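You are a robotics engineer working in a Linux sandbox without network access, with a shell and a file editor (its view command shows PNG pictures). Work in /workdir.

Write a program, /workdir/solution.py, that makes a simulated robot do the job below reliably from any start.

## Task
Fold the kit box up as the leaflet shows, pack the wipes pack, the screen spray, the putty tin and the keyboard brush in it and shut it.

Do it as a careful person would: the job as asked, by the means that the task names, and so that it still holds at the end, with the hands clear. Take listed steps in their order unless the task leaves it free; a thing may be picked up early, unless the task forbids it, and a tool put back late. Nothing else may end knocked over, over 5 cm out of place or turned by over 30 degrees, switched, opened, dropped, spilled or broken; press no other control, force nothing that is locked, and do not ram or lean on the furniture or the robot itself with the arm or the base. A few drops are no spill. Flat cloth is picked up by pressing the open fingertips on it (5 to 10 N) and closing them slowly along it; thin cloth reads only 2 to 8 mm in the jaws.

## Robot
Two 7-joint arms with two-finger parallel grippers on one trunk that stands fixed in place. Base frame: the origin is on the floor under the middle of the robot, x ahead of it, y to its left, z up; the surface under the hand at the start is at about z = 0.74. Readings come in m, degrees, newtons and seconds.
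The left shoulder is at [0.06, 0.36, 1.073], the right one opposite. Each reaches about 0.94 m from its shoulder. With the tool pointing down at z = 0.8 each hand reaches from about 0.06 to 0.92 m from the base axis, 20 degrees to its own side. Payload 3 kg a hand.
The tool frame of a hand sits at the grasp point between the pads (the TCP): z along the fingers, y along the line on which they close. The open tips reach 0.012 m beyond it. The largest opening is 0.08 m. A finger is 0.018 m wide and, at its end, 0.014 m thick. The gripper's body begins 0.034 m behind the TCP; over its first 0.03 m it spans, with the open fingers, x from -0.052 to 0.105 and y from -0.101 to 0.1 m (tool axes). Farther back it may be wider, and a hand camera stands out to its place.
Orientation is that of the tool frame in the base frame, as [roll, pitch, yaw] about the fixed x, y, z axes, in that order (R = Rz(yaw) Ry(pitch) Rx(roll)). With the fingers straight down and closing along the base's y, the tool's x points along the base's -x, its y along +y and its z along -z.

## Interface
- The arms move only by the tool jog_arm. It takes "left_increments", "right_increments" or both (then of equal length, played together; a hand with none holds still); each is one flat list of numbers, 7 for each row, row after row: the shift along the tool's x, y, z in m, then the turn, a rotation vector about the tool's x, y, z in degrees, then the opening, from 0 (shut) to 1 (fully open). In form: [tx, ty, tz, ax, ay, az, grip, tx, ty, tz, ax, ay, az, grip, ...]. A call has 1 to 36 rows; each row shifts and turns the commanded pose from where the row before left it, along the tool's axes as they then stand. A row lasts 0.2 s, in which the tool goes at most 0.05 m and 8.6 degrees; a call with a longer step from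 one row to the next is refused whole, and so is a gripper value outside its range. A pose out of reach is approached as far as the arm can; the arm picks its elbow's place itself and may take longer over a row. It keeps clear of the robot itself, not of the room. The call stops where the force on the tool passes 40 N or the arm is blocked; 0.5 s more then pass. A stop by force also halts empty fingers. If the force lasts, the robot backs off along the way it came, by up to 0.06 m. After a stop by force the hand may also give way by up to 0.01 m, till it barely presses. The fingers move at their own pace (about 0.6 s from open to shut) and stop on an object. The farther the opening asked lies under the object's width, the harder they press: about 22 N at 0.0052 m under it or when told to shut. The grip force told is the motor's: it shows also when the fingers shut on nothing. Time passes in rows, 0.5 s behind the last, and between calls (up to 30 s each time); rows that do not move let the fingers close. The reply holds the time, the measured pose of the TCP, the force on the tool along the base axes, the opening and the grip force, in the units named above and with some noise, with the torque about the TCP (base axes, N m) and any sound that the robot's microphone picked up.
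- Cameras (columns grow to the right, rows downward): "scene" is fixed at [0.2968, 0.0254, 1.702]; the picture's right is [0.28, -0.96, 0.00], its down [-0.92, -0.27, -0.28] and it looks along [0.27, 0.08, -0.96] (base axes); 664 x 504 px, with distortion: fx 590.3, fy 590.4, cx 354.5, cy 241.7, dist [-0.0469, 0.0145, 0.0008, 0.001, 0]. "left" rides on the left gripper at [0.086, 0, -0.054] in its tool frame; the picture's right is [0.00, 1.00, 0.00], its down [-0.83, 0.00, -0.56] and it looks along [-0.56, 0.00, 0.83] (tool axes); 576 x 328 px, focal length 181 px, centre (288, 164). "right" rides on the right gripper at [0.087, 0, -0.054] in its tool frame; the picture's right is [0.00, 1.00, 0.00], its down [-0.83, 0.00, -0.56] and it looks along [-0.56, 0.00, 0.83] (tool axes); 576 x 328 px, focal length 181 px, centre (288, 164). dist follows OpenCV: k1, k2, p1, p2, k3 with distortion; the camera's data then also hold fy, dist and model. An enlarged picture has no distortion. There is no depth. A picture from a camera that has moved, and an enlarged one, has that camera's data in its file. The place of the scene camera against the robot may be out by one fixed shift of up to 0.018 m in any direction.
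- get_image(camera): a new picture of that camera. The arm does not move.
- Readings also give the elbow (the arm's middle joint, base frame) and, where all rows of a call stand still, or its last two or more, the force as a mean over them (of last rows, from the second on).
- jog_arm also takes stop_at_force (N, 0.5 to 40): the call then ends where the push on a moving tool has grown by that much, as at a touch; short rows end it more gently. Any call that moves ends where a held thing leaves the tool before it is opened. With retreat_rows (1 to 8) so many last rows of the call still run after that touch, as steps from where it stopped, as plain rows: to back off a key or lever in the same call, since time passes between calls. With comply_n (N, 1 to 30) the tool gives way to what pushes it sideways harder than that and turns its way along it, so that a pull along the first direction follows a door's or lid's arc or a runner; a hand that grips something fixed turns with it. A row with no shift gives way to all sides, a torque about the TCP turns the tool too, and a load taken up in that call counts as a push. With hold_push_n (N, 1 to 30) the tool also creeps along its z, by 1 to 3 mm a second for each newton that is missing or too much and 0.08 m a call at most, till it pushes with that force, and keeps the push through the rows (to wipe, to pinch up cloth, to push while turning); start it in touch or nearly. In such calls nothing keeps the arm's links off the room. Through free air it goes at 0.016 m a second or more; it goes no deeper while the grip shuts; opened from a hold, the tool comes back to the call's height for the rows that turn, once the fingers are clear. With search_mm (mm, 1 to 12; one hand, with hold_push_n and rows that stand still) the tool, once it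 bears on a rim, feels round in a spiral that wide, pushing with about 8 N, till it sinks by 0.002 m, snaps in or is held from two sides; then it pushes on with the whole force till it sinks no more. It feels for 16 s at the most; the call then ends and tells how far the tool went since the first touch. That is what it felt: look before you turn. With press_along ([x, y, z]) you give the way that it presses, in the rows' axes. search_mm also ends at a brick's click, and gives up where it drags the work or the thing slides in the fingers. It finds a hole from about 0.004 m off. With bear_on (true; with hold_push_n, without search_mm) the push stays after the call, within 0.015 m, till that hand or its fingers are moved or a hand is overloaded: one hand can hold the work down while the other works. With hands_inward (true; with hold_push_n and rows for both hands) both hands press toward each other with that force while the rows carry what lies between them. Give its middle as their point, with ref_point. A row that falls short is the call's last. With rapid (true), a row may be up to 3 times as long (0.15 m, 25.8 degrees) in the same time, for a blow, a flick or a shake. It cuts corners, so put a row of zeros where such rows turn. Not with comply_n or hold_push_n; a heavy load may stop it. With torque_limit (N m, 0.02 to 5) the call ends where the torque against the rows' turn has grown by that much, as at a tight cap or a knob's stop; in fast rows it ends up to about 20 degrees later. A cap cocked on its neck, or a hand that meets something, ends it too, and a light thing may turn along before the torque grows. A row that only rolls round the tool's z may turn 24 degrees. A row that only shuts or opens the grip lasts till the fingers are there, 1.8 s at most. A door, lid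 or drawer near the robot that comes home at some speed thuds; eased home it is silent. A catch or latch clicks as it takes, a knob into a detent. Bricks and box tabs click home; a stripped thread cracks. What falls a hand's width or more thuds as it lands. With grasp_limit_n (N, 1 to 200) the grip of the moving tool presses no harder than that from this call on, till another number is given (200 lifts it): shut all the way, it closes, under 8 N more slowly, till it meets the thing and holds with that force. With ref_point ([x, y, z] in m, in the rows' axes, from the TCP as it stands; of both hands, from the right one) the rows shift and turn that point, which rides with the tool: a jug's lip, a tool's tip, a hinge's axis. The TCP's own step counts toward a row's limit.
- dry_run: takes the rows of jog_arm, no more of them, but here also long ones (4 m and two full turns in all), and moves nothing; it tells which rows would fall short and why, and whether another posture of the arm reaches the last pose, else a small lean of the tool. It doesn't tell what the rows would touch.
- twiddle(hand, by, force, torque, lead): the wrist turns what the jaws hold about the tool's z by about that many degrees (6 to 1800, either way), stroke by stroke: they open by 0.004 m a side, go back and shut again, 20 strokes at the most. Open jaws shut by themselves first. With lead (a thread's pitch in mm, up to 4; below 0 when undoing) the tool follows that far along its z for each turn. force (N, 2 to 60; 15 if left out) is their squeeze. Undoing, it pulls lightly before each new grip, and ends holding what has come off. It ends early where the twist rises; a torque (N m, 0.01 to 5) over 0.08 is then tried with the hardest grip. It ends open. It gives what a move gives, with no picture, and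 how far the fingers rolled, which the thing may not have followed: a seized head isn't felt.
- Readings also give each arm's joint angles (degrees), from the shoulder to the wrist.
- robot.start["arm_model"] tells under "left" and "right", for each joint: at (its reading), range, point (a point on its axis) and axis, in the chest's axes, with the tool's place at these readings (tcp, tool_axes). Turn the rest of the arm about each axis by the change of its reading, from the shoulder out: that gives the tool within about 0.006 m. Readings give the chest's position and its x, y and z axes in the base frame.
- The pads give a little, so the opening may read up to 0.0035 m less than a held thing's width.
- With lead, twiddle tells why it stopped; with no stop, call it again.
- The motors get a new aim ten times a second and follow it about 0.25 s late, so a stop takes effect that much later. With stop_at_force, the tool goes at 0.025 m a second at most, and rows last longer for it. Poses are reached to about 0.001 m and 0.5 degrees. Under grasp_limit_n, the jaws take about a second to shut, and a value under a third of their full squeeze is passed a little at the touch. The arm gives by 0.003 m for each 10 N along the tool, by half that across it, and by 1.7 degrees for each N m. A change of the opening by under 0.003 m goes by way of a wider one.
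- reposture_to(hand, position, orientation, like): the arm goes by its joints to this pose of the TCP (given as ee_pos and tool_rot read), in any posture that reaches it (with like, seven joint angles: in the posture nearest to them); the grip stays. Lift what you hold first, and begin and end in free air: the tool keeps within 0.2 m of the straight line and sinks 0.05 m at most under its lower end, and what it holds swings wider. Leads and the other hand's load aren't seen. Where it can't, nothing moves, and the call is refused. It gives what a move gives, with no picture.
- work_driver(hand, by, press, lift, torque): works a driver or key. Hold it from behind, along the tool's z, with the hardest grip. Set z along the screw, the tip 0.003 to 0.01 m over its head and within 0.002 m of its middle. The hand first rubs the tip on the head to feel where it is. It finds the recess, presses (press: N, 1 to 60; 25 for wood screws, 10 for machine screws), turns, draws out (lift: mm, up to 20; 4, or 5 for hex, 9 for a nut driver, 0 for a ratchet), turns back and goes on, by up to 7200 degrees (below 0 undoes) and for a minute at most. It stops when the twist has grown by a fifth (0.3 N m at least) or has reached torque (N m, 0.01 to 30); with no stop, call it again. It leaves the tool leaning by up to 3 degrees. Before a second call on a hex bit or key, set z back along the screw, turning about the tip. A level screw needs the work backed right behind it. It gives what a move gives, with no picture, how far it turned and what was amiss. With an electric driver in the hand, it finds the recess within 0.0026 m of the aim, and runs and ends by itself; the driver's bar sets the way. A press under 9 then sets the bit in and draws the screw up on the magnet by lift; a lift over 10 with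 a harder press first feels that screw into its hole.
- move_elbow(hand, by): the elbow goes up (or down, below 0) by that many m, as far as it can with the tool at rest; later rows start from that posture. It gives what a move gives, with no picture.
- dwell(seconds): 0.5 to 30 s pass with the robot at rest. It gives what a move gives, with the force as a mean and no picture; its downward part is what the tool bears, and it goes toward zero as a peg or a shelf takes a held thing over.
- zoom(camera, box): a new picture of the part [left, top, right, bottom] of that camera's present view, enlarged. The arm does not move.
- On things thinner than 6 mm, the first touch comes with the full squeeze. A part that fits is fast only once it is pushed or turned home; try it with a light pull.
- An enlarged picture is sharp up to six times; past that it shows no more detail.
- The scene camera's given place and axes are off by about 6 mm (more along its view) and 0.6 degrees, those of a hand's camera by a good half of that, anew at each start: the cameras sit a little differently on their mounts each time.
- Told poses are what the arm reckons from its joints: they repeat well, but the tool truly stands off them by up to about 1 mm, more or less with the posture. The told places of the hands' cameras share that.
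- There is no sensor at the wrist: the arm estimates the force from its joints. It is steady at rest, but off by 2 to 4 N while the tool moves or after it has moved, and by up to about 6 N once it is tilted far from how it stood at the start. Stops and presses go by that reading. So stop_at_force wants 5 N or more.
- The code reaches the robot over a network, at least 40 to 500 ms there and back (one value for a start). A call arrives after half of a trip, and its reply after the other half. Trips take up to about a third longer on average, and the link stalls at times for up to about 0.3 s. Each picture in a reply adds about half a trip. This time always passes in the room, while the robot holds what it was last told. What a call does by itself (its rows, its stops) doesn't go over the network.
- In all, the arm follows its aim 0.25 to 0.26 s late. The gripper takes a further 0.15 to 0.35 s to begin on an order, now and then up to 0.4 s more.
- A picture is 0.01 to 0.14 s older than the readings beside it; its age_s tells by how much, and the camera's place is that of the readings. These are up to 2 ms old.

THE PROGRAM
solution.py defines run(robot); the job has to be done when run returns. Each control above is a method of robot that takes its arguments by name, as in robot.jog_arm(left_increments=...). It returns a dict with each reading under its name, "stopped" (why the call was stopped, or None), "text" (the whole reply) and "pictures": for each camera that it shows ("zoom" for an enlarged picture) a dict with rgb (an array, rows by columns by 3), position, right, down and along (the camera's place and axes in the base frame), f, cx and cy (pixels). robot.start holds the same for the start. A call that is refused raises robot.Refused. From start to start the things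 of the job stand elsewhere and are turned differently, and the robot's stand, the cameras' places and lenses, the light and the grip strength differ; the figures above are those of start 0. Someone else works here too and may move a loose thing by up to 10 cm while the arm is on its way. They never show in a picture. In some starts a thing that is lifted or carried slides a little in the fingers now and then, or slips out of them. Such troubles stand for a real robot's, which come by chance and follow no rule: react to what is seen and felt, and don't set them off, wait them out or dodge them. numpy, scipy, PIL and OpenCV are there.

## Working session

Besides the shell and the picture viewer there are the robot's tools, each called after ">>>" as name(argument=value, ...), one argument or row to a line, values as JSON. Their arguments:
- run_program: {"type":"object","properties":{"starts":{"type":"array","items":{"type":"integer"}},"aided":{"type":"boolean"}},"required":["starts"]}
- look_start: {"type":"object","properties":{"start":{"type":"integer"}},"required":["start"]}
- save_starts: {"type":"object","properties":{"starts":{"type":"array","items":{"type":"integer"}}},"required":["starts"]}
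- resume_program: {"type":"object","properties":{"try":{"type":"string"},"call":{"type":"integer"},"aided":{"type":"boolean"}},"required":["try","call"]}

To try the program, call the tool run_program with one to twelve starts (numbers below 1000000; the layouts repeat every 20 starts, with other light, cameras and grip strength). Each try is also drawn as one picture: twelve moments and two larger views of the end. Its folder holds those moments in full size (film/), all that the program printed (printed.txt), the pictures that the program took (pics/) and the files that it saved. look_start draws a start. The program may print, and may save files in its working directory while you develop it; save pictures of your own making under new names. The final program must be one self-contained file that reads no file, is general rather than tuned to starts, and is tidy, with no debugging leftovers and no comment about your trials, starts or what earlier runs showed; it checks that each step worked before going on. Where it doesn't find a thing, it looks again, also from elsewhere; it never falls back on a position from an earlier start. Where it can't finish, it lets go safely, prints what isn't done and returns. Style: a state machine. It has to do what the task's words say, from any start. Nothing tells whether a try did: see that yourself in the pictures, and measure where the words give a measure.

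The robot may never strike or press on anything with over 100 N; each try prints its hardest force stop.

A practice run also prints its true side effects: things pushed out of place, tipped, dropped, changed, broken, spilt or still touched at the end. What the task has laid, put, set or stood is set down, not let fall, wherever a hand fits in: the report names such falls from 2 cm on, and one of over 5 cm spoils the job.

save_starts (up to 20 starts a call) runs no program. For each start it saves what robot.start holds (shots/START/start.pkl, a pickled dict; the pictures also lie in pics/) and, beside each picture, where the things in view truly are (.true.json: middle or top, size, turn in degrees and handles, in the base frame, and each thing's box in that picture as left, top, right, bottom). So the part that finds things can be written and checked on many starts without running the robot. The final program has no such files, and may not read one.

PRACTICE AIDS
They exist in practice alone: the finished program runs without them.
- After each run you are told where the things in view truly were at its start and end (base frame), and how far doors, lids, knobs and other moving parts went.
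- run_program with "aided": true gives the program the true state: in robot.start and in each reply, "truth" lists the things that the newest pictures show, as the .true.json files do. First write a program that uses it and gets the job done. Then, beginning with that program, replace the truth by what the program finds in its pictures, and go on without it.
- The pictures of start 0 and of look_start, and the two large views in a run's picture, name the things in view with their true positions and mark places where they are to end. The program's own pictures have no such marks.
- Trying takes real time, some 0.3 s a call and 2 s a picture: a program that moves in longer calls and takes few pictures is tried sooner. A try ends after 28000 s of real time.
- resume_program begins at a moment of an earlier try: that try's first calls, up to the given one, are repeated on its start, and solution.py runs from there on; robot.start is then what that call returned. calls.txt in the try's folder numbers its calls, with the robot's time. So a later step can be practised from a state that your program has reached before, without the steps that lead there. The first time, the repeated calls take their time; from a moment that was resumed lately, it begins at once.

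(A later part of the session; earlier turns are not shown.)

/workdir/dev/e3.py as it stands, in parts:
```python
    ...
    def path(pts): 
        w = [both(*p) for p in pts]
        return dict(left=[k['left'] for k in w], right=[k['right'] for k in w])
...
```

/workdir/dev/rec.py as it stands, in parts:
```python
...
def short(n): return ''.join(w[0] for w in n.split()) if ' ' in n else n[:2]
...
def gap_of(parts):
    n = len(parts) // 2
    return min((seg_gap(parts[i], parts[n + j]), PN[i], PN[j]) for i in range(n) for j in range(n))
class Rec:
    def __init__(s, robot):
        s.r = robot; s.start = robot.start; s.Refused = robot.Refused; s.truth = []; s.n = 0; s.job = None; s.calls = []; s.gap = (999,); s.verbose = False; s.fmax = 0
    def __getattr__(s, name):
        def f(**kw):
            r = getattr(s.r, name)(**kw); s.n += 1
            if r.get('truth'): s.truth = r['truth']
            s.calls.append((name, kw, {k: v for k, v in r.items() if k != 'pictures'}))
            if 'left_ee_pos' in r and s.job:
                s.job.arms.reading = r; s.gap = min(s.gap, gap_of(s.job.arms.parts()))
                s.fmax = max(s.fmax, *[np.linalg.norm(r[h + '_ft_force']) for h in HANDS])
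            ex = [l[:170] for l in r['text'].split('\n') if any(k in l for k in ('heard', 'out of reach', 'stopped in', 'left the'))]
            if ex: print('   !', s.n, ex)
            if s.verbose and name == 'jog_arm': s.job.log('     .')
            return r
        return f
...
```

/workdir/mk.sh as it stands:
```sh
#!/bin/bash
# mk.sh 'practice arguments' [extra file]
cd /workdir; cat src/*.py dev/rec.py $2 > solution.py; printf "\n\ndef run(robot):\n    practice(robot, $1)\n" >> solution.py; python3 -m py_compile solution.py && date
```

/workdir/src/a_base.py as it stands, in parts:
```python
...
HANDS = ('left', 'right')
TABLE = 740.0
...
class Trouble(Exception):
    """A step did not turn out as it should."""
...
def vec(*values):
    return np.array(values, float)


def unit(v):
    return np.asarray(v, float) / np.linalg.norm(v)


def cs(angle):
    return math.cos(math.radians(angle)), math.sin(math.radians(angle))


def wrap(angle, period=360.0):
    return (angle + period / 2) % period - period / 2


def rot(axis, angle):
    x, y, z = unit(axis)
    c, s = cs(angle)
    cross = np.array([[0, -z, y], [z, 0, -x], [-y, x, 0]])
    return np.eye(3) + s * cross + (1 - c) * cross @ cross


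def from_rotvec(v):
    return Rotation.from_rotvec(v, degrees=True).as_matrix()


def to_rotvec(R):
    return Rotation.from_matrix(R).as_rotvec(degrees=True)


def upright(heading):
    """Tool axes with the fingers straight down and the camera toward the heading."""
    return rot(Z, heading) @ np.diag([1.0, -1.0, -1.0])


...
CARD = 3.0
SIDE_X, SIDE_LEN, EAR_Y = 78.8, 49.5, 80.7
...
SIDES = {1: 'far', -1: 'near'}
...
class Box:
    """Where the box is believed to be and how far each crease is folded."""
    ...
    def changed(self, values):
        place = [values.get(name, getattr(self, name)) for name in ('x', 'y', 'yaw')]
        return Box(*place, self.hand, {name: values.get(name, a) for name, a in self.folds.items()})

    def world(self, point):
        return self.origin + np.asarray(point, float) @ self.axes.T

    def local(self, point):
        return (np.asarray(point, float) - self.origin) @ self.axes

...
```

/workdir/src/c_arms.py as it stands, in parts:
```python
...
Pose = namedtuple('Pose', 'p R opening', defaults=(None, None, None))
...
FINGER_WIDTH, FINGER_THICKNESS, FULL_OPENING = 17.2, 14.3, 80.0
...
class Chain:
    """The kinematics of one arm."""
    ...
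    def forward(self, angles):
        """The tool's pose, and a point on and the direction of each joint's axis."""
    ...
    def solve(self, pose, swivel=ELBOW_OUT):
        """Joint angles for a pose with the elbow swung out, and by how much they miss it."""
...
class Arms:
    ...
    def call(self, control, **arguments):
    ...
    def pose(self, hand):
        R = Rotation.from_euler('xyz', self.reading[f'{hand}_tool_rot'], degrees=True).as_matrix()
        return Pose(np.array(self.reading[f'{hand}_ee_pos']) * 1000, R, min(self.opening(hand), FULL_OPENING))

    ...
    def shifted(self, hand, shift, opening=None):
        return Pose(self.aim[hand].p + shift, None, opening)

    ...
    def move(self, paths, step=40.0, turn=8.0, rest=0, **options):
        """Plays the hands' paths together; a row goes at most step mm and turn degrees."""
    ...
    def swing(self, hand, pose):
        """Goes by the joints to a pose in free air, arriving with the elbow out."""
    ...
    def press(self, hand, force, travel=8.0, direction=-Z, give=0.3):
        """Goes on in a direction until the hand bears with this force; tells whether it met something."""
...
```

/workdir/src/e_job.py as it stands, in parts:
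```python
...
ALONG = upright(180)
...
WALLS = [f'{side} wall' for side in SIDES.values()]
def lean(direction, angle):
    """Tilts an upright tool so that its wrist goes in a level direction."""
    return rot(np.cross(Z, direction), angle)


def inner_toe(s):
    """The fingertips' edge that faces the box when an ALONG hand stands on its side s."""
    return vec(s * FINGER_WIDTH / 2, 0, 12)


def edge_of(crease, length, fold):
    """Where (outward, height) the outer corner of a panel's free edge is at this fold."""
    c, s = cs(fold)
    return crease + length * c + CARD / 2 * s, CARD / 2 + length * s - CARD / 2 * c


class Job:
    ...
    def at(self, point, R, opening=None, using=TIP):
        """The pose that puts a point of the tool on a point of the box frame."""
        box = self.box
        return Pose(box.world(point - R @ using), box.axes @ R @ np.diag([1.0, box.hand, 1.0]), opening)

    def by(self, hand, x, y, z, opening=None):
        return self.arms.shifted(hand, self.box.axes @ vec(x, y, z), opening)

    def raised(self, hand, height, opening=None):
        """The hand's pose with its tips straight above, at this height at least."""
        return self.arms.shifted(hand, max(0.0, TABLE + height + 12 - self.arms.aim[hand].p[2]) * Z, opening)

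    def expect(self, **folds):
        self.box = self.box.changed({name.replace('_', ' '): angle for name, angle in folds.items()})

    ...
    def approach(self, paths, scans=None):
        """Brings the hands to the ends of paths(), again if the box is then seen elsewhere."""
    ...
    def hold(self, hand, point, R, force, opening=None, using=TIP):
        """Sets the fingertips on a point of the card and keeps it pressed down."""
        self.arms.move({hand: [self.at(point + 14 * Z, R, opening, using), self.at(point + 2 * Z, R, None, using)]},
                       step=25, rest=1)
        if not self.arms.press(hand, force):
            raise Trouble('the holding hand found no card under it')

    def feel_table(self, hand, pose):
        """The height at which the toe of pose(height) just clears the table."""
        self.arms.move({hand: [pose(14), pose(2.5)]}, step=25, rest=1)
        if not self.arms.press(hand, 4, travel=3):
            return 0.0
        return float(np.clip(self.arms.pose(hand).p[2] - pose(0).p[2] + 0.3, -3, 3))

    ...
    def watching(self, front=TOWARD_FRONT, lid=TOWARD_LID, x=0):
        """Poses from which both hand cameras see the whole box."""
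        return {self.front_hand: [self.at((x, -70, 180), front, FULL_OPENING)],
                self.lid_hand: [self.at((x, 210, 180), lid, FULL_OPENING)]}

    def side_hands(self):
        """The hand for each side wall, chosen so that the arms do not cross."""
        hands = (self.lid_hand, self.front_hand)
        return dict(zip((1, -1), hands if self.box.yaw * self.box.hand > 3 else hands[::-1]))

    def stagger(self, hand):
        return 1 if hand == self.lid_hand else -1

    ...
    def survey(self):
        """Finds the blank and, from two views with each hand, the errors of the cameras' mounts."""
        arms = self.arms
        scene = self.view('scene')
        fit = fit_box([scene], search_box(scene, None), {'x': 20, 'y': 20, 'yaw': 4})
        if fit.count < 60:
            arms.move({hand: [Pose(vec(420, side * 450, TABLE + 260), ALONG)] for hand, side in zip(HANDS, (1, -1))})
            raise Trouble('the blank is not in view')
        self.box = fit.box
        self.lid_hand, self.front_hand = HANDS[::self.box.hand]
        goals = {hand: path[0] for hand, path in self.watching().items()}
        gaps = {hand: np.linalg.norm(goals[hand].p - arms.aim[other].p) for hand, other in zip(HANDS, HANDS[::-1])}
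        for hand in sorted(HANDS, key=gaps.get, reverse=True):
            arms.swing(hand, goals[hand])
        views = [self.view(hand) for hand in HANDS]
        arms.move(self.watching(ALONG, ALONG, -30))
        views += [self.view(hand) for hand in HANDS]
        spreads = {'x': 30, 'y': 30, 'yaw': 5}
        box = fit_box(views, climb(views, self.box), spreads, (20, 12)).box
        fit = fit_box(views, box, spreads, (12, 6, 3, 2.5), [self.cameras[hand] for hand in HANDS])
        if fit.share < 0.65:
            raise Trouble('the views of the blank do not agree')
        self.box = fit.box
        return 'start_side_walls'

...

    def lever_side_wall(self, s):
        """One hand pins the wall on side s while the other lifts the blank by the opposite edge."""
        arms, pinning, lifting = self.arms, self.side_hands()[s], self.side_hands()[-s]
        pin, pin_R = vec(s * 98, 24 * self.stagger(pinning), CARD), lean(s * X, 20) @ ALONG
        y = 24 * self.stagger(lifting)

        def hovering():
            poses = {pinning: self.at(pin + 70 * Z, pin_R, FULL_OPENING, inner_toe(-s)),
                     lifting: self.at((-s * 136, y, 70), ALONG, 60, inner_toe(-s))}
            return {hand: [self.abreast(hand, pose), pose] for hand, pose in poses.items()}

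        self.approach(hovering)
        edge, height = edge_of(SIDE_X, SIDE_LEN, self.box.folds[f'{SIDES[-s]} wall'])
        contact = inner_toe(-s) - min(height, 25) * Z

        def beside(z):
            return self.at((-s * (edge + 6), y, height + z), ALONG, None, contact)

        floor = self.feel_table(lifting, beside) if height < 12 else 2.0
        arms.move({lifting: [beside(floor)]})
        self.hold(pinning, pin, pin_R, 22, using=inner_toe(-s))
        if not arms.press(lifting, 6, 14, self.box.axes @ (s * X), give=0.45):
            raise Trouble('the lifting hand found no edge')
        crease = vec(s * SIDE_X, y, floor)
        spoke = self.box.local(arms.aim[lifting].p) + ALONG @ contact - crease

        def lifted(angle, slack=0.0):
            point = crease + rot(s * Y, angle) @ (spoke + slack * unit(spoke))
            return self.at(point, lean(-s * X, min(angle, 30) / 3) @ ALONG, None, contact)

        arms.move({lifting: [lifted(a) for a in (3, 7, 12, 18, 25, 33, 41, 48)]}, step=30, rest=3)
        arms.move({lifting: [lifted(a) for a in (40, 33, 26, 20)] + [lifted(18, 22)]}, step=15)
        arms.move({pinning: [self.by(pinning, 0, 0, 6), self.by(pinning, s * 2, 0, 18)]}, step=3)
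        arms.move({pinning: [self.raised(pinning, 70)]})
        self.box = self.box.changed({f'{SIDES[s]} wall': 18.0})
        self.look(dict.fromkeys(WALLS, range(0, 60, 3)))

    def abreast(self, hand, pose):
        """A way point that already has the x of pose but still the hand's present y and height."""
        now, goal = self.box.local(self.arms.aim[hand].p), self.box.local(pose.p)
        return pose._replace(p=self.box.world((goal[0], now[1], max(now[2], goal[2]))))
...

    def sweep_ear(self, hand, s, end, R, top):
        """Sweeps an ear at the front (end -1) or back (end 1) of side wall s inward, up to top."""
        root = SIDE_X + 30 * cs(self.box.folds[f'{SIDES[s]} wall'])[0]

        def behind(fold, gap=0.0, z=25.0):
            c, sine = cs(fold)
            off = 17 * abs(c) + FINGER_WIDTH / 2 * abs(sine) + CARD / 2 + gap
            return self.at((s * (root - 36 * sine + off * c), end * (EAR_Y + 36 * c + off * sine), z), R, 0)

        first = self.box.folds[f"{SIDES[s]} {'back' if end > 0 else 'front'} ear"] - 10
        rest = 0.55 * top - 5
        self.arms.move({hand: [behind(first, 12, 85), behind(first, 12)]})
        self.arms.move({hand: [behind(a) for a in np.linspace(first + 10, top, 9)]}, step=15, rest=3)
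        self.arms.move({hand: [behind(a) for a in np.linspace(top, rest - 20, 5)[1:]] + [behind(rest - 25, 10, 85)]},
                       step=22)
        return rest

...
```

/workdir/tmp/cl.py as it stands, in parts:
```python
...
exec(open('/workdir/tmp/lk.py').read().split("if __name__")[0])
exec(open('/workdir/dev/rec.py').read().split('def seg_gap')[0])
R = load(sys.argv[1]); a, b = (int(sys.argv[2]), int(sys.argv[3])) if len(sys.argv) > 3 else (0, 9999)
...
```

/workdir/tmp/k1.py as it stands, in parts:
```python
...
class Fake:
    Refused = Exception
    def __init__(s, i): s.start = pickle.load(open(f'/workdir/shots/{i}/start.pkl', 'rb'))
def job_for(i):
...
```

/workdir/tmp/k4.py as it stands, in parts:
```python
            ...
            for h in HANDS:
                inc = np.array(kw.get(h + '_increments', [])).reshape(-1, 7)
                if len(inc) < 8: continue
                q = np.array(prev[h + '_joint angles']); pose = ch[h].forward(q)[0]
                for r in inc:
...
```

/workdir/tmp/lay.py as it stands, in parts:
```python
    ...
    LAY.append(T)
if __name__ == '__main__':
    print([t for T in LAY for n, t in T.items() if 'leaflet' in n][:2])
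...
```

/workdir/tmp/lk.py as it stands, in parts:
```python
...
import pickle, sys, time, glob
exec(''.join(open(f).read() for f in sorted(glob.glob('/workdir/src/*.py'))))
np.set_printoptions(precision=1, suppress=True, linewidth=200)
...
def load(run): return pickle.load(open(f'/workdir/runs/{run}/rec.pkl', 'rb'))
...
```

View /workdir/tmp/a.png

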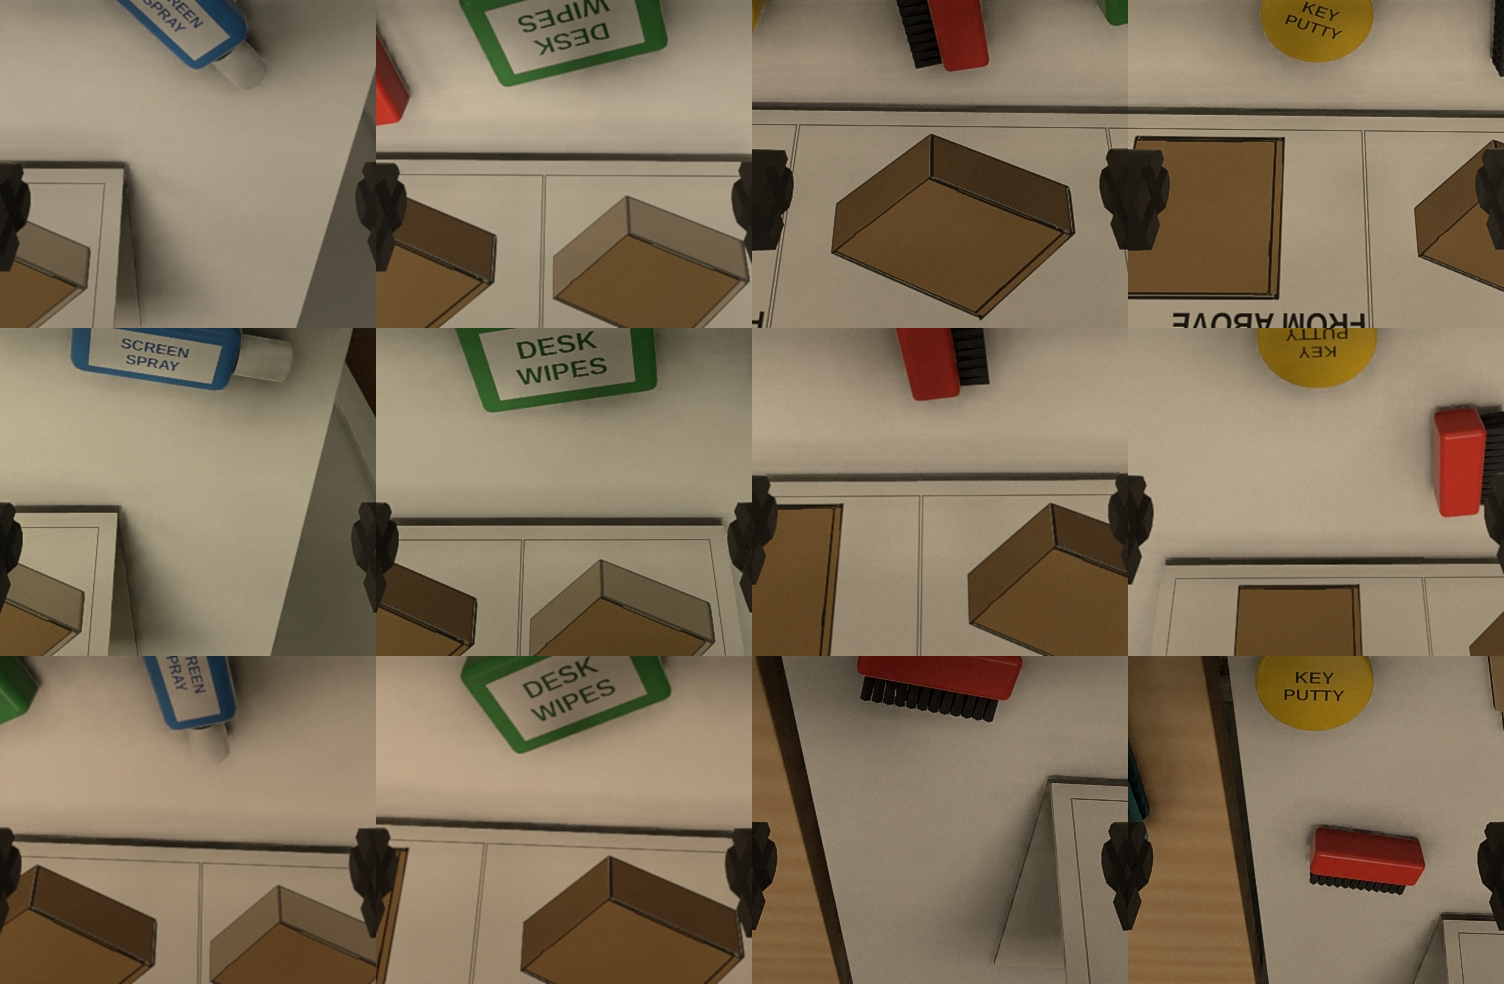

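```bash
cd /workdir && python3 - <<'E'
p='src/e_job.py'; s=open(p).read()
a=s.index('    def lever_side_wall'); b=s.index('    def sweep_ear')
s=s[:a]+'''    def lever_side_wall(self, s):
        """One hand pins the wall on side s while the other lifts the blank by the opposite edge."""
        arms, pinning, lifting = self.arms, self.side_hands()[s], self.side_hands()[-s]
        pin, pin_R = vec(s * 98, 24 * self.stagger(pinning), CARD), lean(s * X, 20 if s > 0 else 8) @ ALONG
        y = 24 * self.stagger(lifting)
        self.approach(lambda: self.abreast({pinning: self.at(pin + 55 * Z, pin_R, FULL_OPENING, inner_toe(-s)),
                                            lifting: self.at((-s * 130, y, 55), ALONG, 60, inner_toe(-s))}))
        edge, height = edge_of(SIDE_X, SIDE_LEN, self.box.folds[f'{SIDES[-s]} wall'])
        contact = inner_toe(-s) - min(height, 25) * Z

        def beside(z):
            return self.at((-s * (edge + 6), y, height + z), ALONG, None, contact)

        floor = self.feel_table(lifting, beside) if height < 12 else 2.0
        arms.move({lifting: [beside(floor)]})
        self.hold(pinning, pin, pin_R, 22, using=inner_toe(-s))
        if not arms.press(lifting, 7, 14, self.box.axes @ (s * X), give=0.45):
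            raise Trouble('the lifting hand found no edge')
        crease = vec(s * SIDE_X, y, floor)
        spoke = self.box.local(arms.aim[lifting].p) + ALONG @ contact - crease

        def lifted(angle, slack=0.0):
            point = crease + rot(s * Y, angle) @ (spoke + slack * unit(spoke))
            return self.at(point, lean(X, angle / 5 if s < 0 else 0) @ ALONG, None, contact)

        arms.move({lifting: [lifted(a) for a in (1.5, *range(4, 49, 3))]}, step=12, rest=3)
        arms.move({lifting: [lifted(a) for a in (40, 34, 28, 22, 17)] + [lifted(15, 15)]}, step=12)
        arms.move({pinning: [self.by(pinning, 0, 0, 6), self.by(pinning, s * 2, 0, 18)]}, step=3)
        arms.move({pinning: [self.raised(pinning, 60)]})
        self.box = self.box.changed({f'{SIDES[s]} wall': 18.0})
        self.look(dict.fromkeys(WALLS, range(0, 60, 3)))

    def abreast(self, poses):
        """Paths to these poses on which the hands first part along x and then pass each other."""
        paths = {}
        for hand, pose in poses.items():
            now, goal = self.box.local(self.arms.aim[hand].p), self.box.local(pose.p)
            paths[hand] = [pose._replace(p=self.box.world((max(goal[0], min(now[0], -100)), now[1], goal[2]))), pose]
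        return paths

    def fold_side_walls(self):
        """Squeezes both side walls well past upright, so that they spring back to nearly upright."""
        hands = self.side_hands()

        def toe(s, x, z, tilt=0.0):
            return self.at((s * x, 12 * self.stagger(hands[s]), z), lean(s * X, tilt) @ ALONG, 70, inner_toe(s))

        def pushing(s, fold, squeeze):
            tilt = max(0, fold - 30) * (0.3 if s > 0 else 0.18)
            if fold > 80:
                c, sine = cs(fold)
                return toe(s, SIDE_X + (1.5 + 30.5 * c) / sine - squeeze, 32, tilt)
            x, z = edge_of(SIDE_X, SIDE_LEN, fold)
            low = float(np.clip(z - min(13, edge_of(SIDE_X, SIDE_LEN, start[s])[1] - 3), 3, 32))
            return toe(s, x - (z - low) * math.tan(math.radians(tilt)) - squeeze, low, tilt)

        def both(steps):
            return {hands[s]: [pushing(s, max(fold, start[s]), squeeze) for fold, squeeze in steps] for s in SIDES}

        self.approach(lambda: self.abreast({hands[s]: toe(s, 132, 55) for s in SIDES}))
        start = {s: min(self.box.folds[f'{side} wall'], 70) for s, side in SIDES.items()}
        self.arms.move(both([(0, -7)]), step=20)
        self.arms.move(both([(fold, 4) for fold in (0, 22, 30, 40, 50, 60, 70, 80)]
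                            + [(95, 3), (110, 3), (125, 3), (135, 2)]), step=5)
        self.arms.call('dwell', seconds=10)
        self.arms.move(both([(120, -3), (100, -3), (80, -4), (70, -12)]), step=10)
        self.arms.move({hands[s]: [toe(s, 110, 90)] for s in SIDES})
        self.expect(far_wall=80, near_wall=80)
        self.look(dict.fromkeys(WALLS, range(0, 100, 4)))
        if min(self.box.folds[wall] for wall in WALLS) < 68:
            raise Trouble('a side wall does not stand')
        return 'fold_front_ears'

'''+s[b:]
s=s.replace("self.arms.pose(hand).p[2] - pose(0).p[2] + 0.3, -3, 3)","self.arms.pose(hand).p[2] - pose(0).p[2] - 0.4, -3, 3)").replace("at which the toe of pose(height) just clears the table","at which the toe of pose(height) rests lightly on the table")
open(p,'w').write(s)
E
cat > dev/mock.py <<'E'
"""Kinematic mock: python3 dev/mock.py [starts] [-v]"""
import glob, sys, json
exec(''.join(open(f).read() for f in sorted(glob.glob('/workdir/src/*.py'))) + open('/workdir/dev/rec.py').read().split('class Rec')[0])
sys.path.insert(0, '/workdir/tmp'); from lay import LAY
POSES = pickle.load(open('/workdir/tmp/truth.pkl', 'rb'))['poses']
TABLES = pickle.load(open('/workdir/tmp/tables.pkl', 'rb')) if os.path.exists('/workdir/tmp/tables.pkl') else {}
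def jac(ch, q):
    tool, pts, ax = ch.forward(q)
    return tool, np.array([np.r_[np.cross(a, tool.p - p) / 1000, a] for p, a in zip(pts, ax)]).T
def ik(ch, q, pose):
    for _ in range(6):
        tool, J = jac(ch, q); e = np.r_[(pose.p - tool.p) / 1000, np.radians(to_rotvec(pose.R @ tool.R.T))]
        if np.abs(e).max() < 2e-4: break
        q = q + np.degrees(J.T @ np.linalg.solve(J @ J.T + 1e-5 * np.eye(6), e))
    return q
class Mock:
    class Refused(Exception): pass
    def __init__(s, i):
        s.start = pickle.load(open(f'/workdir/shots/{i}/start.pkl', 'rb')); s.ch = {h: Chain(h, s.start) for h in HANDS}
        s.q = {h: np.array(s.start[h + '_joint angles']) for h in HANDS}; s.p = {h: s.ch[h].forward(s.q[h])[0] for h in HANDS}; s.w = dict.fromkeys(HANDS, 80.); s.reset(); s.n = 0
    def reset(s): s.worst = {}
    def note(s, k, v, *info):
        if k not in s.worst or v < s.worst[k][0]: s.worst[k] = (v, s.n, *info)
    def watch(s):
        parts = []
        for h in HANDS:
            q = s.q[h]; lo, hi = s.ch[h].limits; m = np.minimum(q - lo, hi - q); m[3] = min(m[3], q[3] - 25); k = int(m.argmin()); s.note('lim', m[k], f'{h[0]}{k + 1}')
            s.note('q2', abs(q[1]), h[0]); s.note('q6', abs(q[5]), h[0])
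            P = s.ch[h].parts(q, s.p[h], s.w[h]); parts += P
            s.note('low', min(min(a[2], b[2]) - r for a, b, r in P[:8]) - TABLE, h[0])
            s.note('trunk', min(min(a[0], b[0]) - r for a, b, r in P[3:]), h[0])
        s.note('gap', *gap_of(parts))
    def reply(s):
        r = dict(stopped=None, text='', t=0)
        for h in HANDS:
            r.update({h + '_ee_pos': s.p[h].p / 1000, h + '_tool_rot': Rotation.from_matrix(s.p[h].R).as_euler('xyz', degrees=True), h + '_ft_force': [0, 0, 0], h + '_width': s.w[h] / 1000, h + '_joint angles': list(s.q[h])})
        return r
    def jog_arm(s, **k):
        s.n += 1; inc = {h: np.array(k[h + '_increments']).reshape(-1, 7) for h in HANDS if h + '_increments' in k}
        for i in range(len(next(iter(inc.values())))):
            for h, rows in inc.items():
                r = rows[i]; p = s.p[h]; assert np.linalg.norm(r[:3]) <= 0.0501 and np.linalg.norm(r[3:6]) <= 8.61, r
                s.p[h] = Pose(p.p + p.R @ r[:3] * 1000, p.R @ from_rotvec(r[3:6])); s.w[h] = r[6] * 80; s.q[h] = ik(s.ch[h], s.q[h], s.p[h])
            if any(np.abs(rows[i, :6]).max() > 0 for rows in inc.values()): s.watch()
        return s.reply()
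    def dwell(s, **k): s.n += 1; return s.reply()
    def reposture_to(s, hand, position, orientation, like):
        s.n += 1; s.p[hand] = Pose(np.array(position) * 1000, Rotation.from_euler('xyz', orientation, degrees=True).as_matrix()); s.q[hand] = ik(s.ch[hand], np.array(like), s.p[hand]); s.watch(); return s.reply()
    def move_elbow(s, hand, by):
        s.n += 1; ch = s.ch[hand]; q = s.q[hand]; z = lambda q: ch.forward(q)[1][3][2]; goal = z(q) + by * 1000
        for _ in range(120):
            n = np.linalg.svd(jac(ch, q)[1])[2][-1]; n = n * np.sign(z(q + 0.1 * n) - z(q)) * np.sign(goal - z(q))
            q2 = ik(ch, q + 2 * n, s.p[hand])
            if abs(z(q) - goal) < 4 or (np.minimum(q2 - ch.limits[0], ch.limits[1] - q2) < 1).any(): break
            q = q2
        s.q[hand] = q; return s.reply()
exec(open('/workdir/dev/mockjob.py').read())
def one(i):
    r = Mock(i); j = MockJob(r); j.i = i; state = 'survey'; out = f'{i:2d}'
    while state != 'done':
        r.reset(); now = state; n0 = r.n
        try: state = getattr(j, state)()
        except Trouble as t: out += f' {now} TROUBLE {t}'; break
        w = r.worst; bad = [f"{k}{w[k][0]:.0f}@{w[k][1] - n0}{''.join(x[:2] for x in w[k][2:])}" for k, lim in LIMITS.items() if k in w and (w[k][0] < lim or '-v' in sys.argv)]
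        if bad: out += f" |{short(now.replace('_', ' '))}: " + ' '.join(bad)
    return out + getattr(j, 'notes', '')
LIMITS = dict(lim=6, q2=5, q6=5, gap=25, low=15, trunk=110)
if __name__ == '__main__':
    from multiprocessing import Pool
    starts = [int(a) for a in sys.argv[1:] if a.isdigit()] or range(20)
    for o in Pool(8).map(one, starts): print(o)
E
cat > dev/mockjob.py <<'E'
class MockJob(Job):
    def __init__(s, r):
        super().__init__(r); s.arms.press = lambda h, *a, **k: s.arms.move({h: [s.arms.shifted(h, (a[2] * 8 if len(a) > 2 else -2 * Z))]}) or True
    def survey(s):
        x, y, yaw = POSES[s.i]; s.box = Box(x, y, wrap(yaw, 180), -1 if s.i == 12 else 1); arms = s.arms
        s.lid_hand, s.front_hand = HANDS[::s.box.hand]
        for h, p in s.watching().items(): arms.swing(h, p[0])
        s.robot.reset(); arms.move(s.watching(ALONG, ALONG, 0)); return 'start_side_walls'
    def look(s, *a, **k): return 0
E
sed -i 's/self.watching(ALONG, ALONG, -30)/self.watching(ALONG, ALONG)/' src/e_job.py; nproc; time OMP_NUM_THREADS=1 python3 dev/mock.py
```

```text
2
 0
 1
 2
 3
 4
 5 |rfw: lim2@1r4
 6 |rfw: lim-4@3r7
 7
 8
 9
10 |ssw: gap23@20baj6 |ffe: lim1@1r4
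11
12
13
14
15
16
17
18
19
real	0m22.504s
user	0m43.026s
sys	0m0.294s
```

```bash
cd /workdir && ./mk.sh "stop='roll_front_wall'"
```

```text
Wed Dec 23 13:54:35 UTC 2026
```

>>> run_program(
  starts=[0,12,1],
  aided=true,
)

```text
start 0: the program ran to its end; ended at 191 s after 133 calls; force stops 0; side effects: kit box is still touched; kit box lid is still touched; picture: runs/061_start0/film.png
truly, at the start (base frame, m): kit box middle [0.513, 0.023, 0.741], turned 28.0 degrees; wipes pack middle [0.713, 0.143, 0.75], turned -73.0 degrees; kit box inside top [0.512, 0.024, 0.743], turned 28.0 degrees; screen spray middle [0.709, 0.276, 0.75], turned -50.0 degrees; putty tin middle [0.733, -0.043, 0.75], turned 69.0 degrees; keyboard brush middle [0.739, 0.05, 0.749], turned -169.0 degrees; kit box right lid wing middle [0.493, 0.257, 0.741], turned to 0.0 degrees (shut 90.0, open 0.0); kit box right back ear middle [0.552, 0.167, 0.741], turned to 0.0 degrees (shut 90.0, open 0.0); kit box lid middle [0.412, 0.21, 0.741], turned to -0.0 degrees (shut 90.0, open 0.0); kit box left front ear middle [0.474, -0.123, 0.741], turned to -0.0 degrees (shut 90.0, open 0.0); kit box back wall middle [0.461, 0.118, 0.741], turned to -0.0 degrees (shut 90.0, open 0.0); kit box wall top middle [0.578, -0.098, 0.741], turned to -0.0 degrees (shut 90.0, open 0.0); kit box inner wall middle [0.591, -0.122, 0.741], turned to 0.0 degrees (shut 90.0, open 0.0); kit box front wall middle [0.564, -0.073, 0.741], turned to -0.0 degrees (shut 90.0, open 0.0); kit box right side middle [0.604, 0.072, 0.741], turned to -0.0 degrees (shut 90.0, open 0.0); kit box lid flap middle [0.365, 0.297, 0.741], turned to 0.0 degrees (shut 90.0, open 0.0)
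truly, at the end (base frame, m): kit box middle [0.509, 0.022, 0.741], turned 28.0 degrees; wipes pack middle [0.713, 0.143, 0.75], turned -73.0 degrees; kit box inside top [0.508, 0.023, 0.743], turned 28.0 degrees; screen spray middle [0.709, 0.276, 0.75], turned -50.0 degrees; putty tin middle [0.711, -0.096, 0.75], turned 70.0 degrees; keyboard brush middle [0.739, 0.05, 0.749], turned -169.0 degrees; kit box back wall middle [0.459, 0.118, 0.741], turned to 0.0 degrees (shut 90.0, open 0.0); kit box right back ear middle [0.534, 0.157, 0.765], turned to 0.0 degrees (shut 90.0, open 0.0); kit box inner wall middle [0.584, -0.121, 0.762], turned to 1.1 degrees (shut 90.0, open 0.0); kit box right side middle [0.585, 0.061, 0.765], turned to 75.5 degrees (shut 90.0, open 0.0); kit box lid middle [0.41, 0.209, 0.741], turned to 0.0 degrees (shut 90.0, open 0.0); kit box wall top middle [0.572, -0.098, 0.753], turned to 7.8 degrees (shut 90.0, open 0.0); kit box right lid wing middle [0.492, 0.256, 0.742], turned to 1.3 degrees (shut 90.0, open 0.0); kit box left back ear middle [0.382, 0.077, 0.765], turned to -1.0 degrees (shut 90.0, open 0.0); kit box front wall middle [0.56, -0.074, 0.747], turned to 11.8 degrees (shut 90.0, open 0.0); kit box left front ear middle [0.498, -0.095, 0.772], turned to 54.7 degrees (shut 90.0, open 0.0)
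truly, parts that move: kit box right lid wing turns from 90 (shut) to 0 (open) degrees: 0 at the start, 0 to 4.5 on the way, 1.3 at the end; kit box right back ear turns from 90 (shut) to 0 (open) degrees: 0 at the start, 0 to 0.9 on the way, 0 at the end; kit box lid turns from 90 (shut) to 0 (open) degrees: -0 at the start, -0 to -0 on the way, 0 at the end; kit box left front ear turns from 90 (shut) to 0 (open) degrees: -0 at the start, -3.8 to 106.7 on the way, 54.7 at the end; kit box back wall turns from 90 (shut) to 0 (open) degrees: -0 at the start, -0 to 14 on the way, 0 at the end; kit box wall top turns from 90 (shut) to 0 (open) degrees: -0 at the start, -0 to 22.2 on the way, 7.8 at the end; kit box inner wall turns from 90 (shut) to 0 (open) degrees: 0 at the start, 0 to 13.9 on the way, 1.1 at the end; kit box front wall turns from 90 (shut) to 0 (open) degrees: -0 at the start, -0 to 32 on the way, 11.8 at the end
== survey #8 t=11 gap 68('bar', 'bar') fmax 2 sw[31, 33]
  look #13 sh0.69/164 err[ 2.2 -0.4] 0.9 
  look #27 sh0.84/202 err[-1.8 -0.4] 0.5 fw=-1/-0 nw=6/0
  look #30 sh0.88/213 err[-1.3 -0.6] 0.6 fw=-2/-0 nw=5/0
  look #52 sh0.90/213 err[-0.8 -0.7] 0.6 fw=-2/-0 nw=5/0
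  look #55 sh0.83/197 err[-0.6 -0.8] 0.6 fw=-2/-0 nw=5/0
  look #81 sh0.83/197 err[-0.6 -0.8] -0.2 fw=10/14 nw=6/1
  look #84 sh0.74/210 err[-2.3 -2.1] -0.3 fw=14/14 nw=10/1
  look #99 sh0.79/224 err[-1.5 -2.5] -0.4 fw=19/19 nw=19/13
== start_side_walls #99 t=129 gap 49('cam', 'wrist') fmax 23 sw[52, 42]
  look #102 sh0.74/177 err[-1.1 -2.2] -0.3 fw=16/19 nw=18/13
  look #109 sh0.89/288 err[ 0.7 -0.5] 0.3 fw=83/79 nw=75/81
== fold_side_walls #109 t=153 gap 33('cam', 'block') fmax 6 sw[51, 43]
  look #112 sh0.92/235 err[-1.  -0.3] 0.1 fw=79/79 nw=81
  look #124 sh0.94/143 err[-0.8  0.1] 0.1 fw=78/78 ffe=60/63 nw=82 nfe=65/55
== fold_front_ears #124 t=177 gap 37('bar', 'block') fmax 21 sw[48, 59]
  look #133 sh0.92/126 err[-0.7 -0.4] -0.0 fr=17/12 ri=0/8 fw=76/76 ffe=61 nw=73 nfe=65/55
== start_front_wall #133 t=191 gap 122('bar', 'block') fmax 19 sw[47, 59]

start 12: the program ran to its end; ended at 106 s after 63 calls; force stops 0; side effects: none; picture: runs/061_start12/film.png
truly, at the start (base frame, m): kit box middle [0.458, 0.203, 0.741], turned 161.0 degrees; wipes pack middle [0.649, 0.096, 0.75], turned -141.0 degrees; kit box inside top [0.457, 0.202, 0.743], turned 161.0 degrees; screen spray middle [0.734, 0.301, 0.75], turned -113.0 degrees; putty tin middle [0.682, -0.079, 0.75], turned -61.0 degrees; keyboard brush middle [0.639, -0.175, 0.749], turned 162.0 degrees; kit box left lid wing middle [0.475, -0.031, 0.741], turned to 0.0 degrees (shut 90.0, open 0.0); kit box inner wall middle [0.512, 0.358, 0.741], turned to -0.0 degrees (shut 90.0, open 0.0); kit box wall top middle [0.503, 0.332, 0.741], turned to -0.0 degrees (shut 90.0, open 0.0); kit box lid flap middle [0.355, -0.09, 0.741], turned to 0.0 degrees (shut 90.0, open 0.0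); kit box left back ear middle [0.52, 0.067, 0.741], turned to 0.0 degrees (shut 90.0, open 0.0); kit box lid middle [0.388, 0.003, 0.741], turned to 0.0 degrees (shut 90.0, open 0.0); kit box front wall middle [0.494, 0.306, 0.741], turned to -0.0 degrees (shut 90.0, open 0.0); kit box left front ear middle [0.592, 0.273, 0.741], turned to -0.0 degrees (shut 90.0, open 0.0); kit box right front ear middle [0.396, 0.341, 0.741], turned to -0.0 degrees (shut 90.0, open 0.0); kit box back wall middle [0.422, 0.101, 0.741], turned to -0.0 degrees (shut 90.0, open 0.0)
truly, at the end (base frame, m): kit box middle [0.385, 0.232, 0.741], turned 162.0 degrees; wipes pack middle [0.649, 0.096, 0.75], turned -141.0 degrees; kit box inside top [0.385, 0.23, 0.743], turned 162.0 degrees; screen spray middle [0.734, 0.301, 0.75], turned -113.0 degrees; putty tin middle [0.682, -0.079, 0.75], turned -61.0 degrees; keyboard brush middle [0.639, -0.175, 0.749], turned 162.0 degrees; kit box right side middle [0.312, 0.256, 0.766], turned to 94.0 degrees (shut 90.0, open 0.0); kit box left side middle [0.479, 0.201, 0.756], turned to 36.3 degrees (shut 90.0, open 0.0); kit box right front ear middle [0.329, 0.361, 0.767], turned to -34.9 degrees (shut 90.0, open 0.0); kit box right back ear middle [0.264, 0.163, 0.767], turned to -35.3 degrees (shut 90.0, open 0.0); kit box front wall middle [0.419, 0.335, 0.742], turned to 0.5 degrees (shut 90.0, open 0.0); kit box left back ear middle [0.445, 0.098, 0.756], turned to 1.0 degrees (shut 90.0, open 0.0); kit box back wall middle [0.351, 0.128, 0.741], turned to 0.0 degrees (shut 90.0, open 0.0); kit box wall top middle [0.428, 0.361, 0.742], turned to -0.0 degrees (shut 90.0, open 0.0); kit box left front ear middle [0.513, 0.305,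 0.756], turned to 0.1 degrees (shut 90.0, open 0.0); kit box inner wall middle [0.437, 0.387, 0.742], turned to -0.0 degrees (shut 90.0, open 0.0)
truly, parts that move: kit box left lid wing turns from 90 (shut) to 0 (open) degrees: 0 at the start, 0 to 4.3 on the way, 1.4 at the end; kit box inner wall turns from 90 (shut) to 0 (open) degrees: -0 at the start, -0 to -0 on the way, -0 at the end; kit box wall top turns from 90 (shut) to 0 (open) degrees: -0 at the start, -0 to -0 on the way, -0 at the end; kit box lid flap turns from 90 (shut) to 0 (open) degrees: 0 at the start, 0 to 0 on the way, 0 at the end; kit box left back ear turns from 90 (shut) to 0 (open) degrees: 0 at the start, 0 to 1.1 on the way, 1 at the end; kit box lid turns from 90 (shut) to 0 (open) degrees: 0 at the start, 0 to 5.7 on the way, 0 at the end; kit box front wall turns from 90 (shut) to 0 (open) degrees: -0 at the start, -0 to 2.7 on the way, 0.5 at the end; kit box left front ear turns from 90 (shut) to 0 (open) degrees: -0 at the start, -0 to 0.1 on the way, 0.1 at the end
== survey #8 t=12 gap 69('bar', 'bar') fmax 2 sw[29, 28]
  look #14 sh0.85/229 err[0.1 1. ] 0.3 
  look #31 sh0.82/221 err[0.7 1.9] 0.1 fw=13/13 nw=1/1
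  look #36 sh0.78/219 err[0.5 3.9] 0.4 fw=13/13 nw=1/1
  look #51 sh0.80/223 err[0.3 3.4] 0.6 fw=18/19 nw=13/13
== start_side_walls #51 t=78 gap 22('j6', 'cam') fmax 23 sw[-50, 56]
  look #56 sh0.77/213 err[0.3 2.2] 0.3 fw=18/19 nw=14/13
  look #63 sh0.37/121 err[79.4  5.1] -0.7 fw=80/36 nw=80/94 nfe=0/-35 nbe=0/-35
TROUBLE fold_side_walls the box is not where it was
 at #63 t=105 F[-119 -13 102][0 0 -0]w70 D[119 13 101][-1 1 -2]w70 fbe=1 fw=36 nbe=-35 nfe=-35 nw=94 box[-79.4  -5.1   1. ] tilt0
== fold_side_walls #63 t=105 gap 36('block', 'cam') fmax 36 sw[-48, 53]

start 1: the program ran to its end; ended at 206 s after 118 calls; force stops 0; side effects: kit box is still touched; kit box back is still touched; kit box lid is still touched; kit box right side is still touched; picture: runs/061_start1/film.png
truly, at the start (base frame, m): kit box middle [0.563, 0.041, 0.741], turned -6.0 degrees; wipes pack middle [0.794, 0.116, 0.75], turned 81.0 degrees; kit box inside top [0.563, 0.043, 0.743], turned -6.0 degrees; screen spray middle [0.781, 0.29, 0.75], turned 24.0 degrees; putty tin middle [0.743, -0.104, 0.75], turned -140.0 degrees; keyboard brush middle [0.803, -0.006, 0.749], turned -148.0 degrees; kit box inner wall middle [0.546, -0.122, 0.741], turned to 0.0 degrees (shut 90.0, open 0.0); kit box wall top middle [0.549, -0.095, 0.741], turned to -0.0 degrees (shut 90.0, open 0.0); kit box front wall middle [0.552, -0.067, 0.741], turned to -0.0 degrees (shut 90.0, open 0.0); kit box left front ear middle [0.449, -0.057, 0.741], turned to -0.0 degrees (shut 90.0, open 0.0); kit box lid middle [0.586, 0.252, 0.741], turned to 0.0 degrees (shut 90.0, open 0.0); kit box lid flap middle [0.596, 0.351, 0.741], turned to 0.0 degrees (shut 90.0, open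 0.0); kit box right front ear middle [0.655, -0.079, 0.741], turned to -0.0 degrees (shut 90.0, open 0.0); kit box right lid wing middle [0.679, 0.246, 0.741], turned to 0.0 degrees (shut 90.0, open 0.0); kit box left lid wing middle [0.493, 0.265, 0.741], turned to 0.0 degrees (shut 90.0, open 0.0); kit box back wall middle [0.575, 0.149, 0.741], turned to -0.0 degrees (shut 90.0, open 0.0)
truly, at the end (base frame, m): kit box middle [0.56, 0.063, 0.742], turned -20.0 degrees; wipes pack middle [0.794, 0.116, 0.75], turned 81.0 degrees; kit box inside top [0.561, 0.064, 0.743], turned -20.0 degrees; screen spray middle [0.781, 0.29, 0.75], turned 24.0 degrees; putty tin middle [0.816, -0.149, 0.75], turned -140.0 degrees; keyboard brush middle [0.803, -0.006, 0.749], turned -148.0 degrees; kit box right back ear middle [0.667, 0.14, 0.765], turned to -1.4 degrees (shut 90.0, open 0.0); kit box back wall middle [0.596, 0.165, 0.741], turned to 0.3 degrees (shut 90.0, open 0.0); kit box right side middle [0.63, 0.038, 0.766], turned to 101.3 degrees (shut 90.0, open 0.0); kit box right front ear middle [0.586, -0.062, 0.765], turned to 15.4 degrees (shut 90.0, open 0.0); kit box lid middle [0.631, 0.263, 0.741], turned to 0.0 degrees (shut 90.0, open 0.0); kit box inner wall middle [0.505, -0.092, 0.742], turned to 1.4 degrees (shut 90.0, open 0.0); kit box wall top middle [0.514, -0.066, 0.741], turned to 1.0 degrees (shut 90.0, open 0.0); kit box right lid wing middle [0.72, 0.234, 0.742], turned to 1.3 degrees (shut 90.0, open 0.0); kit box front wall middle [0.524, -0.04, 0.742], turned to -1.5 degrees (shut 90.0, open 0.0); kit box left side middle [0.478, 0.092, 0.765], turned to 70.1 degrees (shut 90.0, open 0.0)
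truly, parts that move: kit box inner wall turns from 90 (shut) to 0 (open) degrees: 0 at the start, 0 to 2.1 on the way, 1.4 at the end; kit box wall top turns from 90 (shut) to 0 (open) degrees: -0 at the start, -0 to 3.6 on the way, 1 at the end; kit box front wall turns from 90 (shut) to 0 (open) degrees: -0 at the start, -7.3 to 3 on the way, -1.5 at the end; kit box left front ear turns from 90 (shut) to 0 (open) degrees: -0 at the start, -1.8 to 0.1 on the way, -1.5 at the end; kit box lid turns from 90 (shut) to 0 (open) degrees: 0 at the start, -0.1 to 0 on the way, 0 at the end; kit box lid flap turns from 90 (shut) to 0 (open) degrees: 0 at the start, 0 to 0 on the way, 0 at the end; kit box right front ear turns from 90 (shut) to 0 (open) degrees: -0 at the start, -11.8 to 20.2 on the way, 15.4 at the end; kit box right lid wing turns from 90 (shut) to 0 (open) degrees: 0 at the start, 0 to 1.3 on the way, 1.3 at the end
== survey #8 t=12 gap 69('bar', 'bar') fmax 2 sw[30, 31]
  look #13 sh0.94/296 err[-0.6 -0.2] -0.2 
  look #32 sh0.96/307 err[-0.4 -1.1] -0.4 nw=2/0
  look #35 sh0.97/306 err[-0.5 -1.3] -0.4 nw=2/0
  look #52 sh0.93/300 err[-0.7 -2. ] -0.5 nw=2/1
  look #55 sh0.93/303 err[-0.7 -2. ] -0.5 fw=-1/0 nw=2/1
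  look #73 sh0.90/298 err[-0.4 -1.8] -0.6 fw=13/14 nw=2/1
  look #76 sh0.84/263 err[-0.9 -1.2] -0.7 fw=13/14 nw=4/1
  look #92 sh0.87/269 err[-0.5 -1.2] -0.1 fw=18/20 nw=14/13
== start_side_walls #92 t=148 gap 49('wrist', 'cam') fmax 25 sw[45, 54]
  look #95 sh0.90/238 err[-0.2 -1.5] -0.2 fw=17/20 nw=14/13
  look #102 sh0.91/330 err[-0.5 -1.5] 0.1 fw=86/84 nw=76/71
== fold_side_walls #102 t=174 gap 36('block', 'cam') fmax 8 sw[46, 52]
  look #105 sh0.94/256 err[-1.3 -0.1] -0.0 fw=85/84 nw=71
  look #118 sh0.95/128 err[-1.6  0.5] 0.3 fw=95/101 ffe=60/15 nw=70 nfe=-3
TROUBLE fold_front_ears a front ear still sticks out
 at #118 t=205 F[51 -163 121][1 1 -0]w0 D[42 91 15][-1 3 21]w80 fbe=-1 ffe=15 fw=101 fw=1 fr=-2 in=1 nbe=1 ri=1 box[ 1.6 -0.5  2. ] tilt0
== fold_front_ears #118 t=205 gap 50('bar', 'block') fmax 27 sw[51, 55]
```

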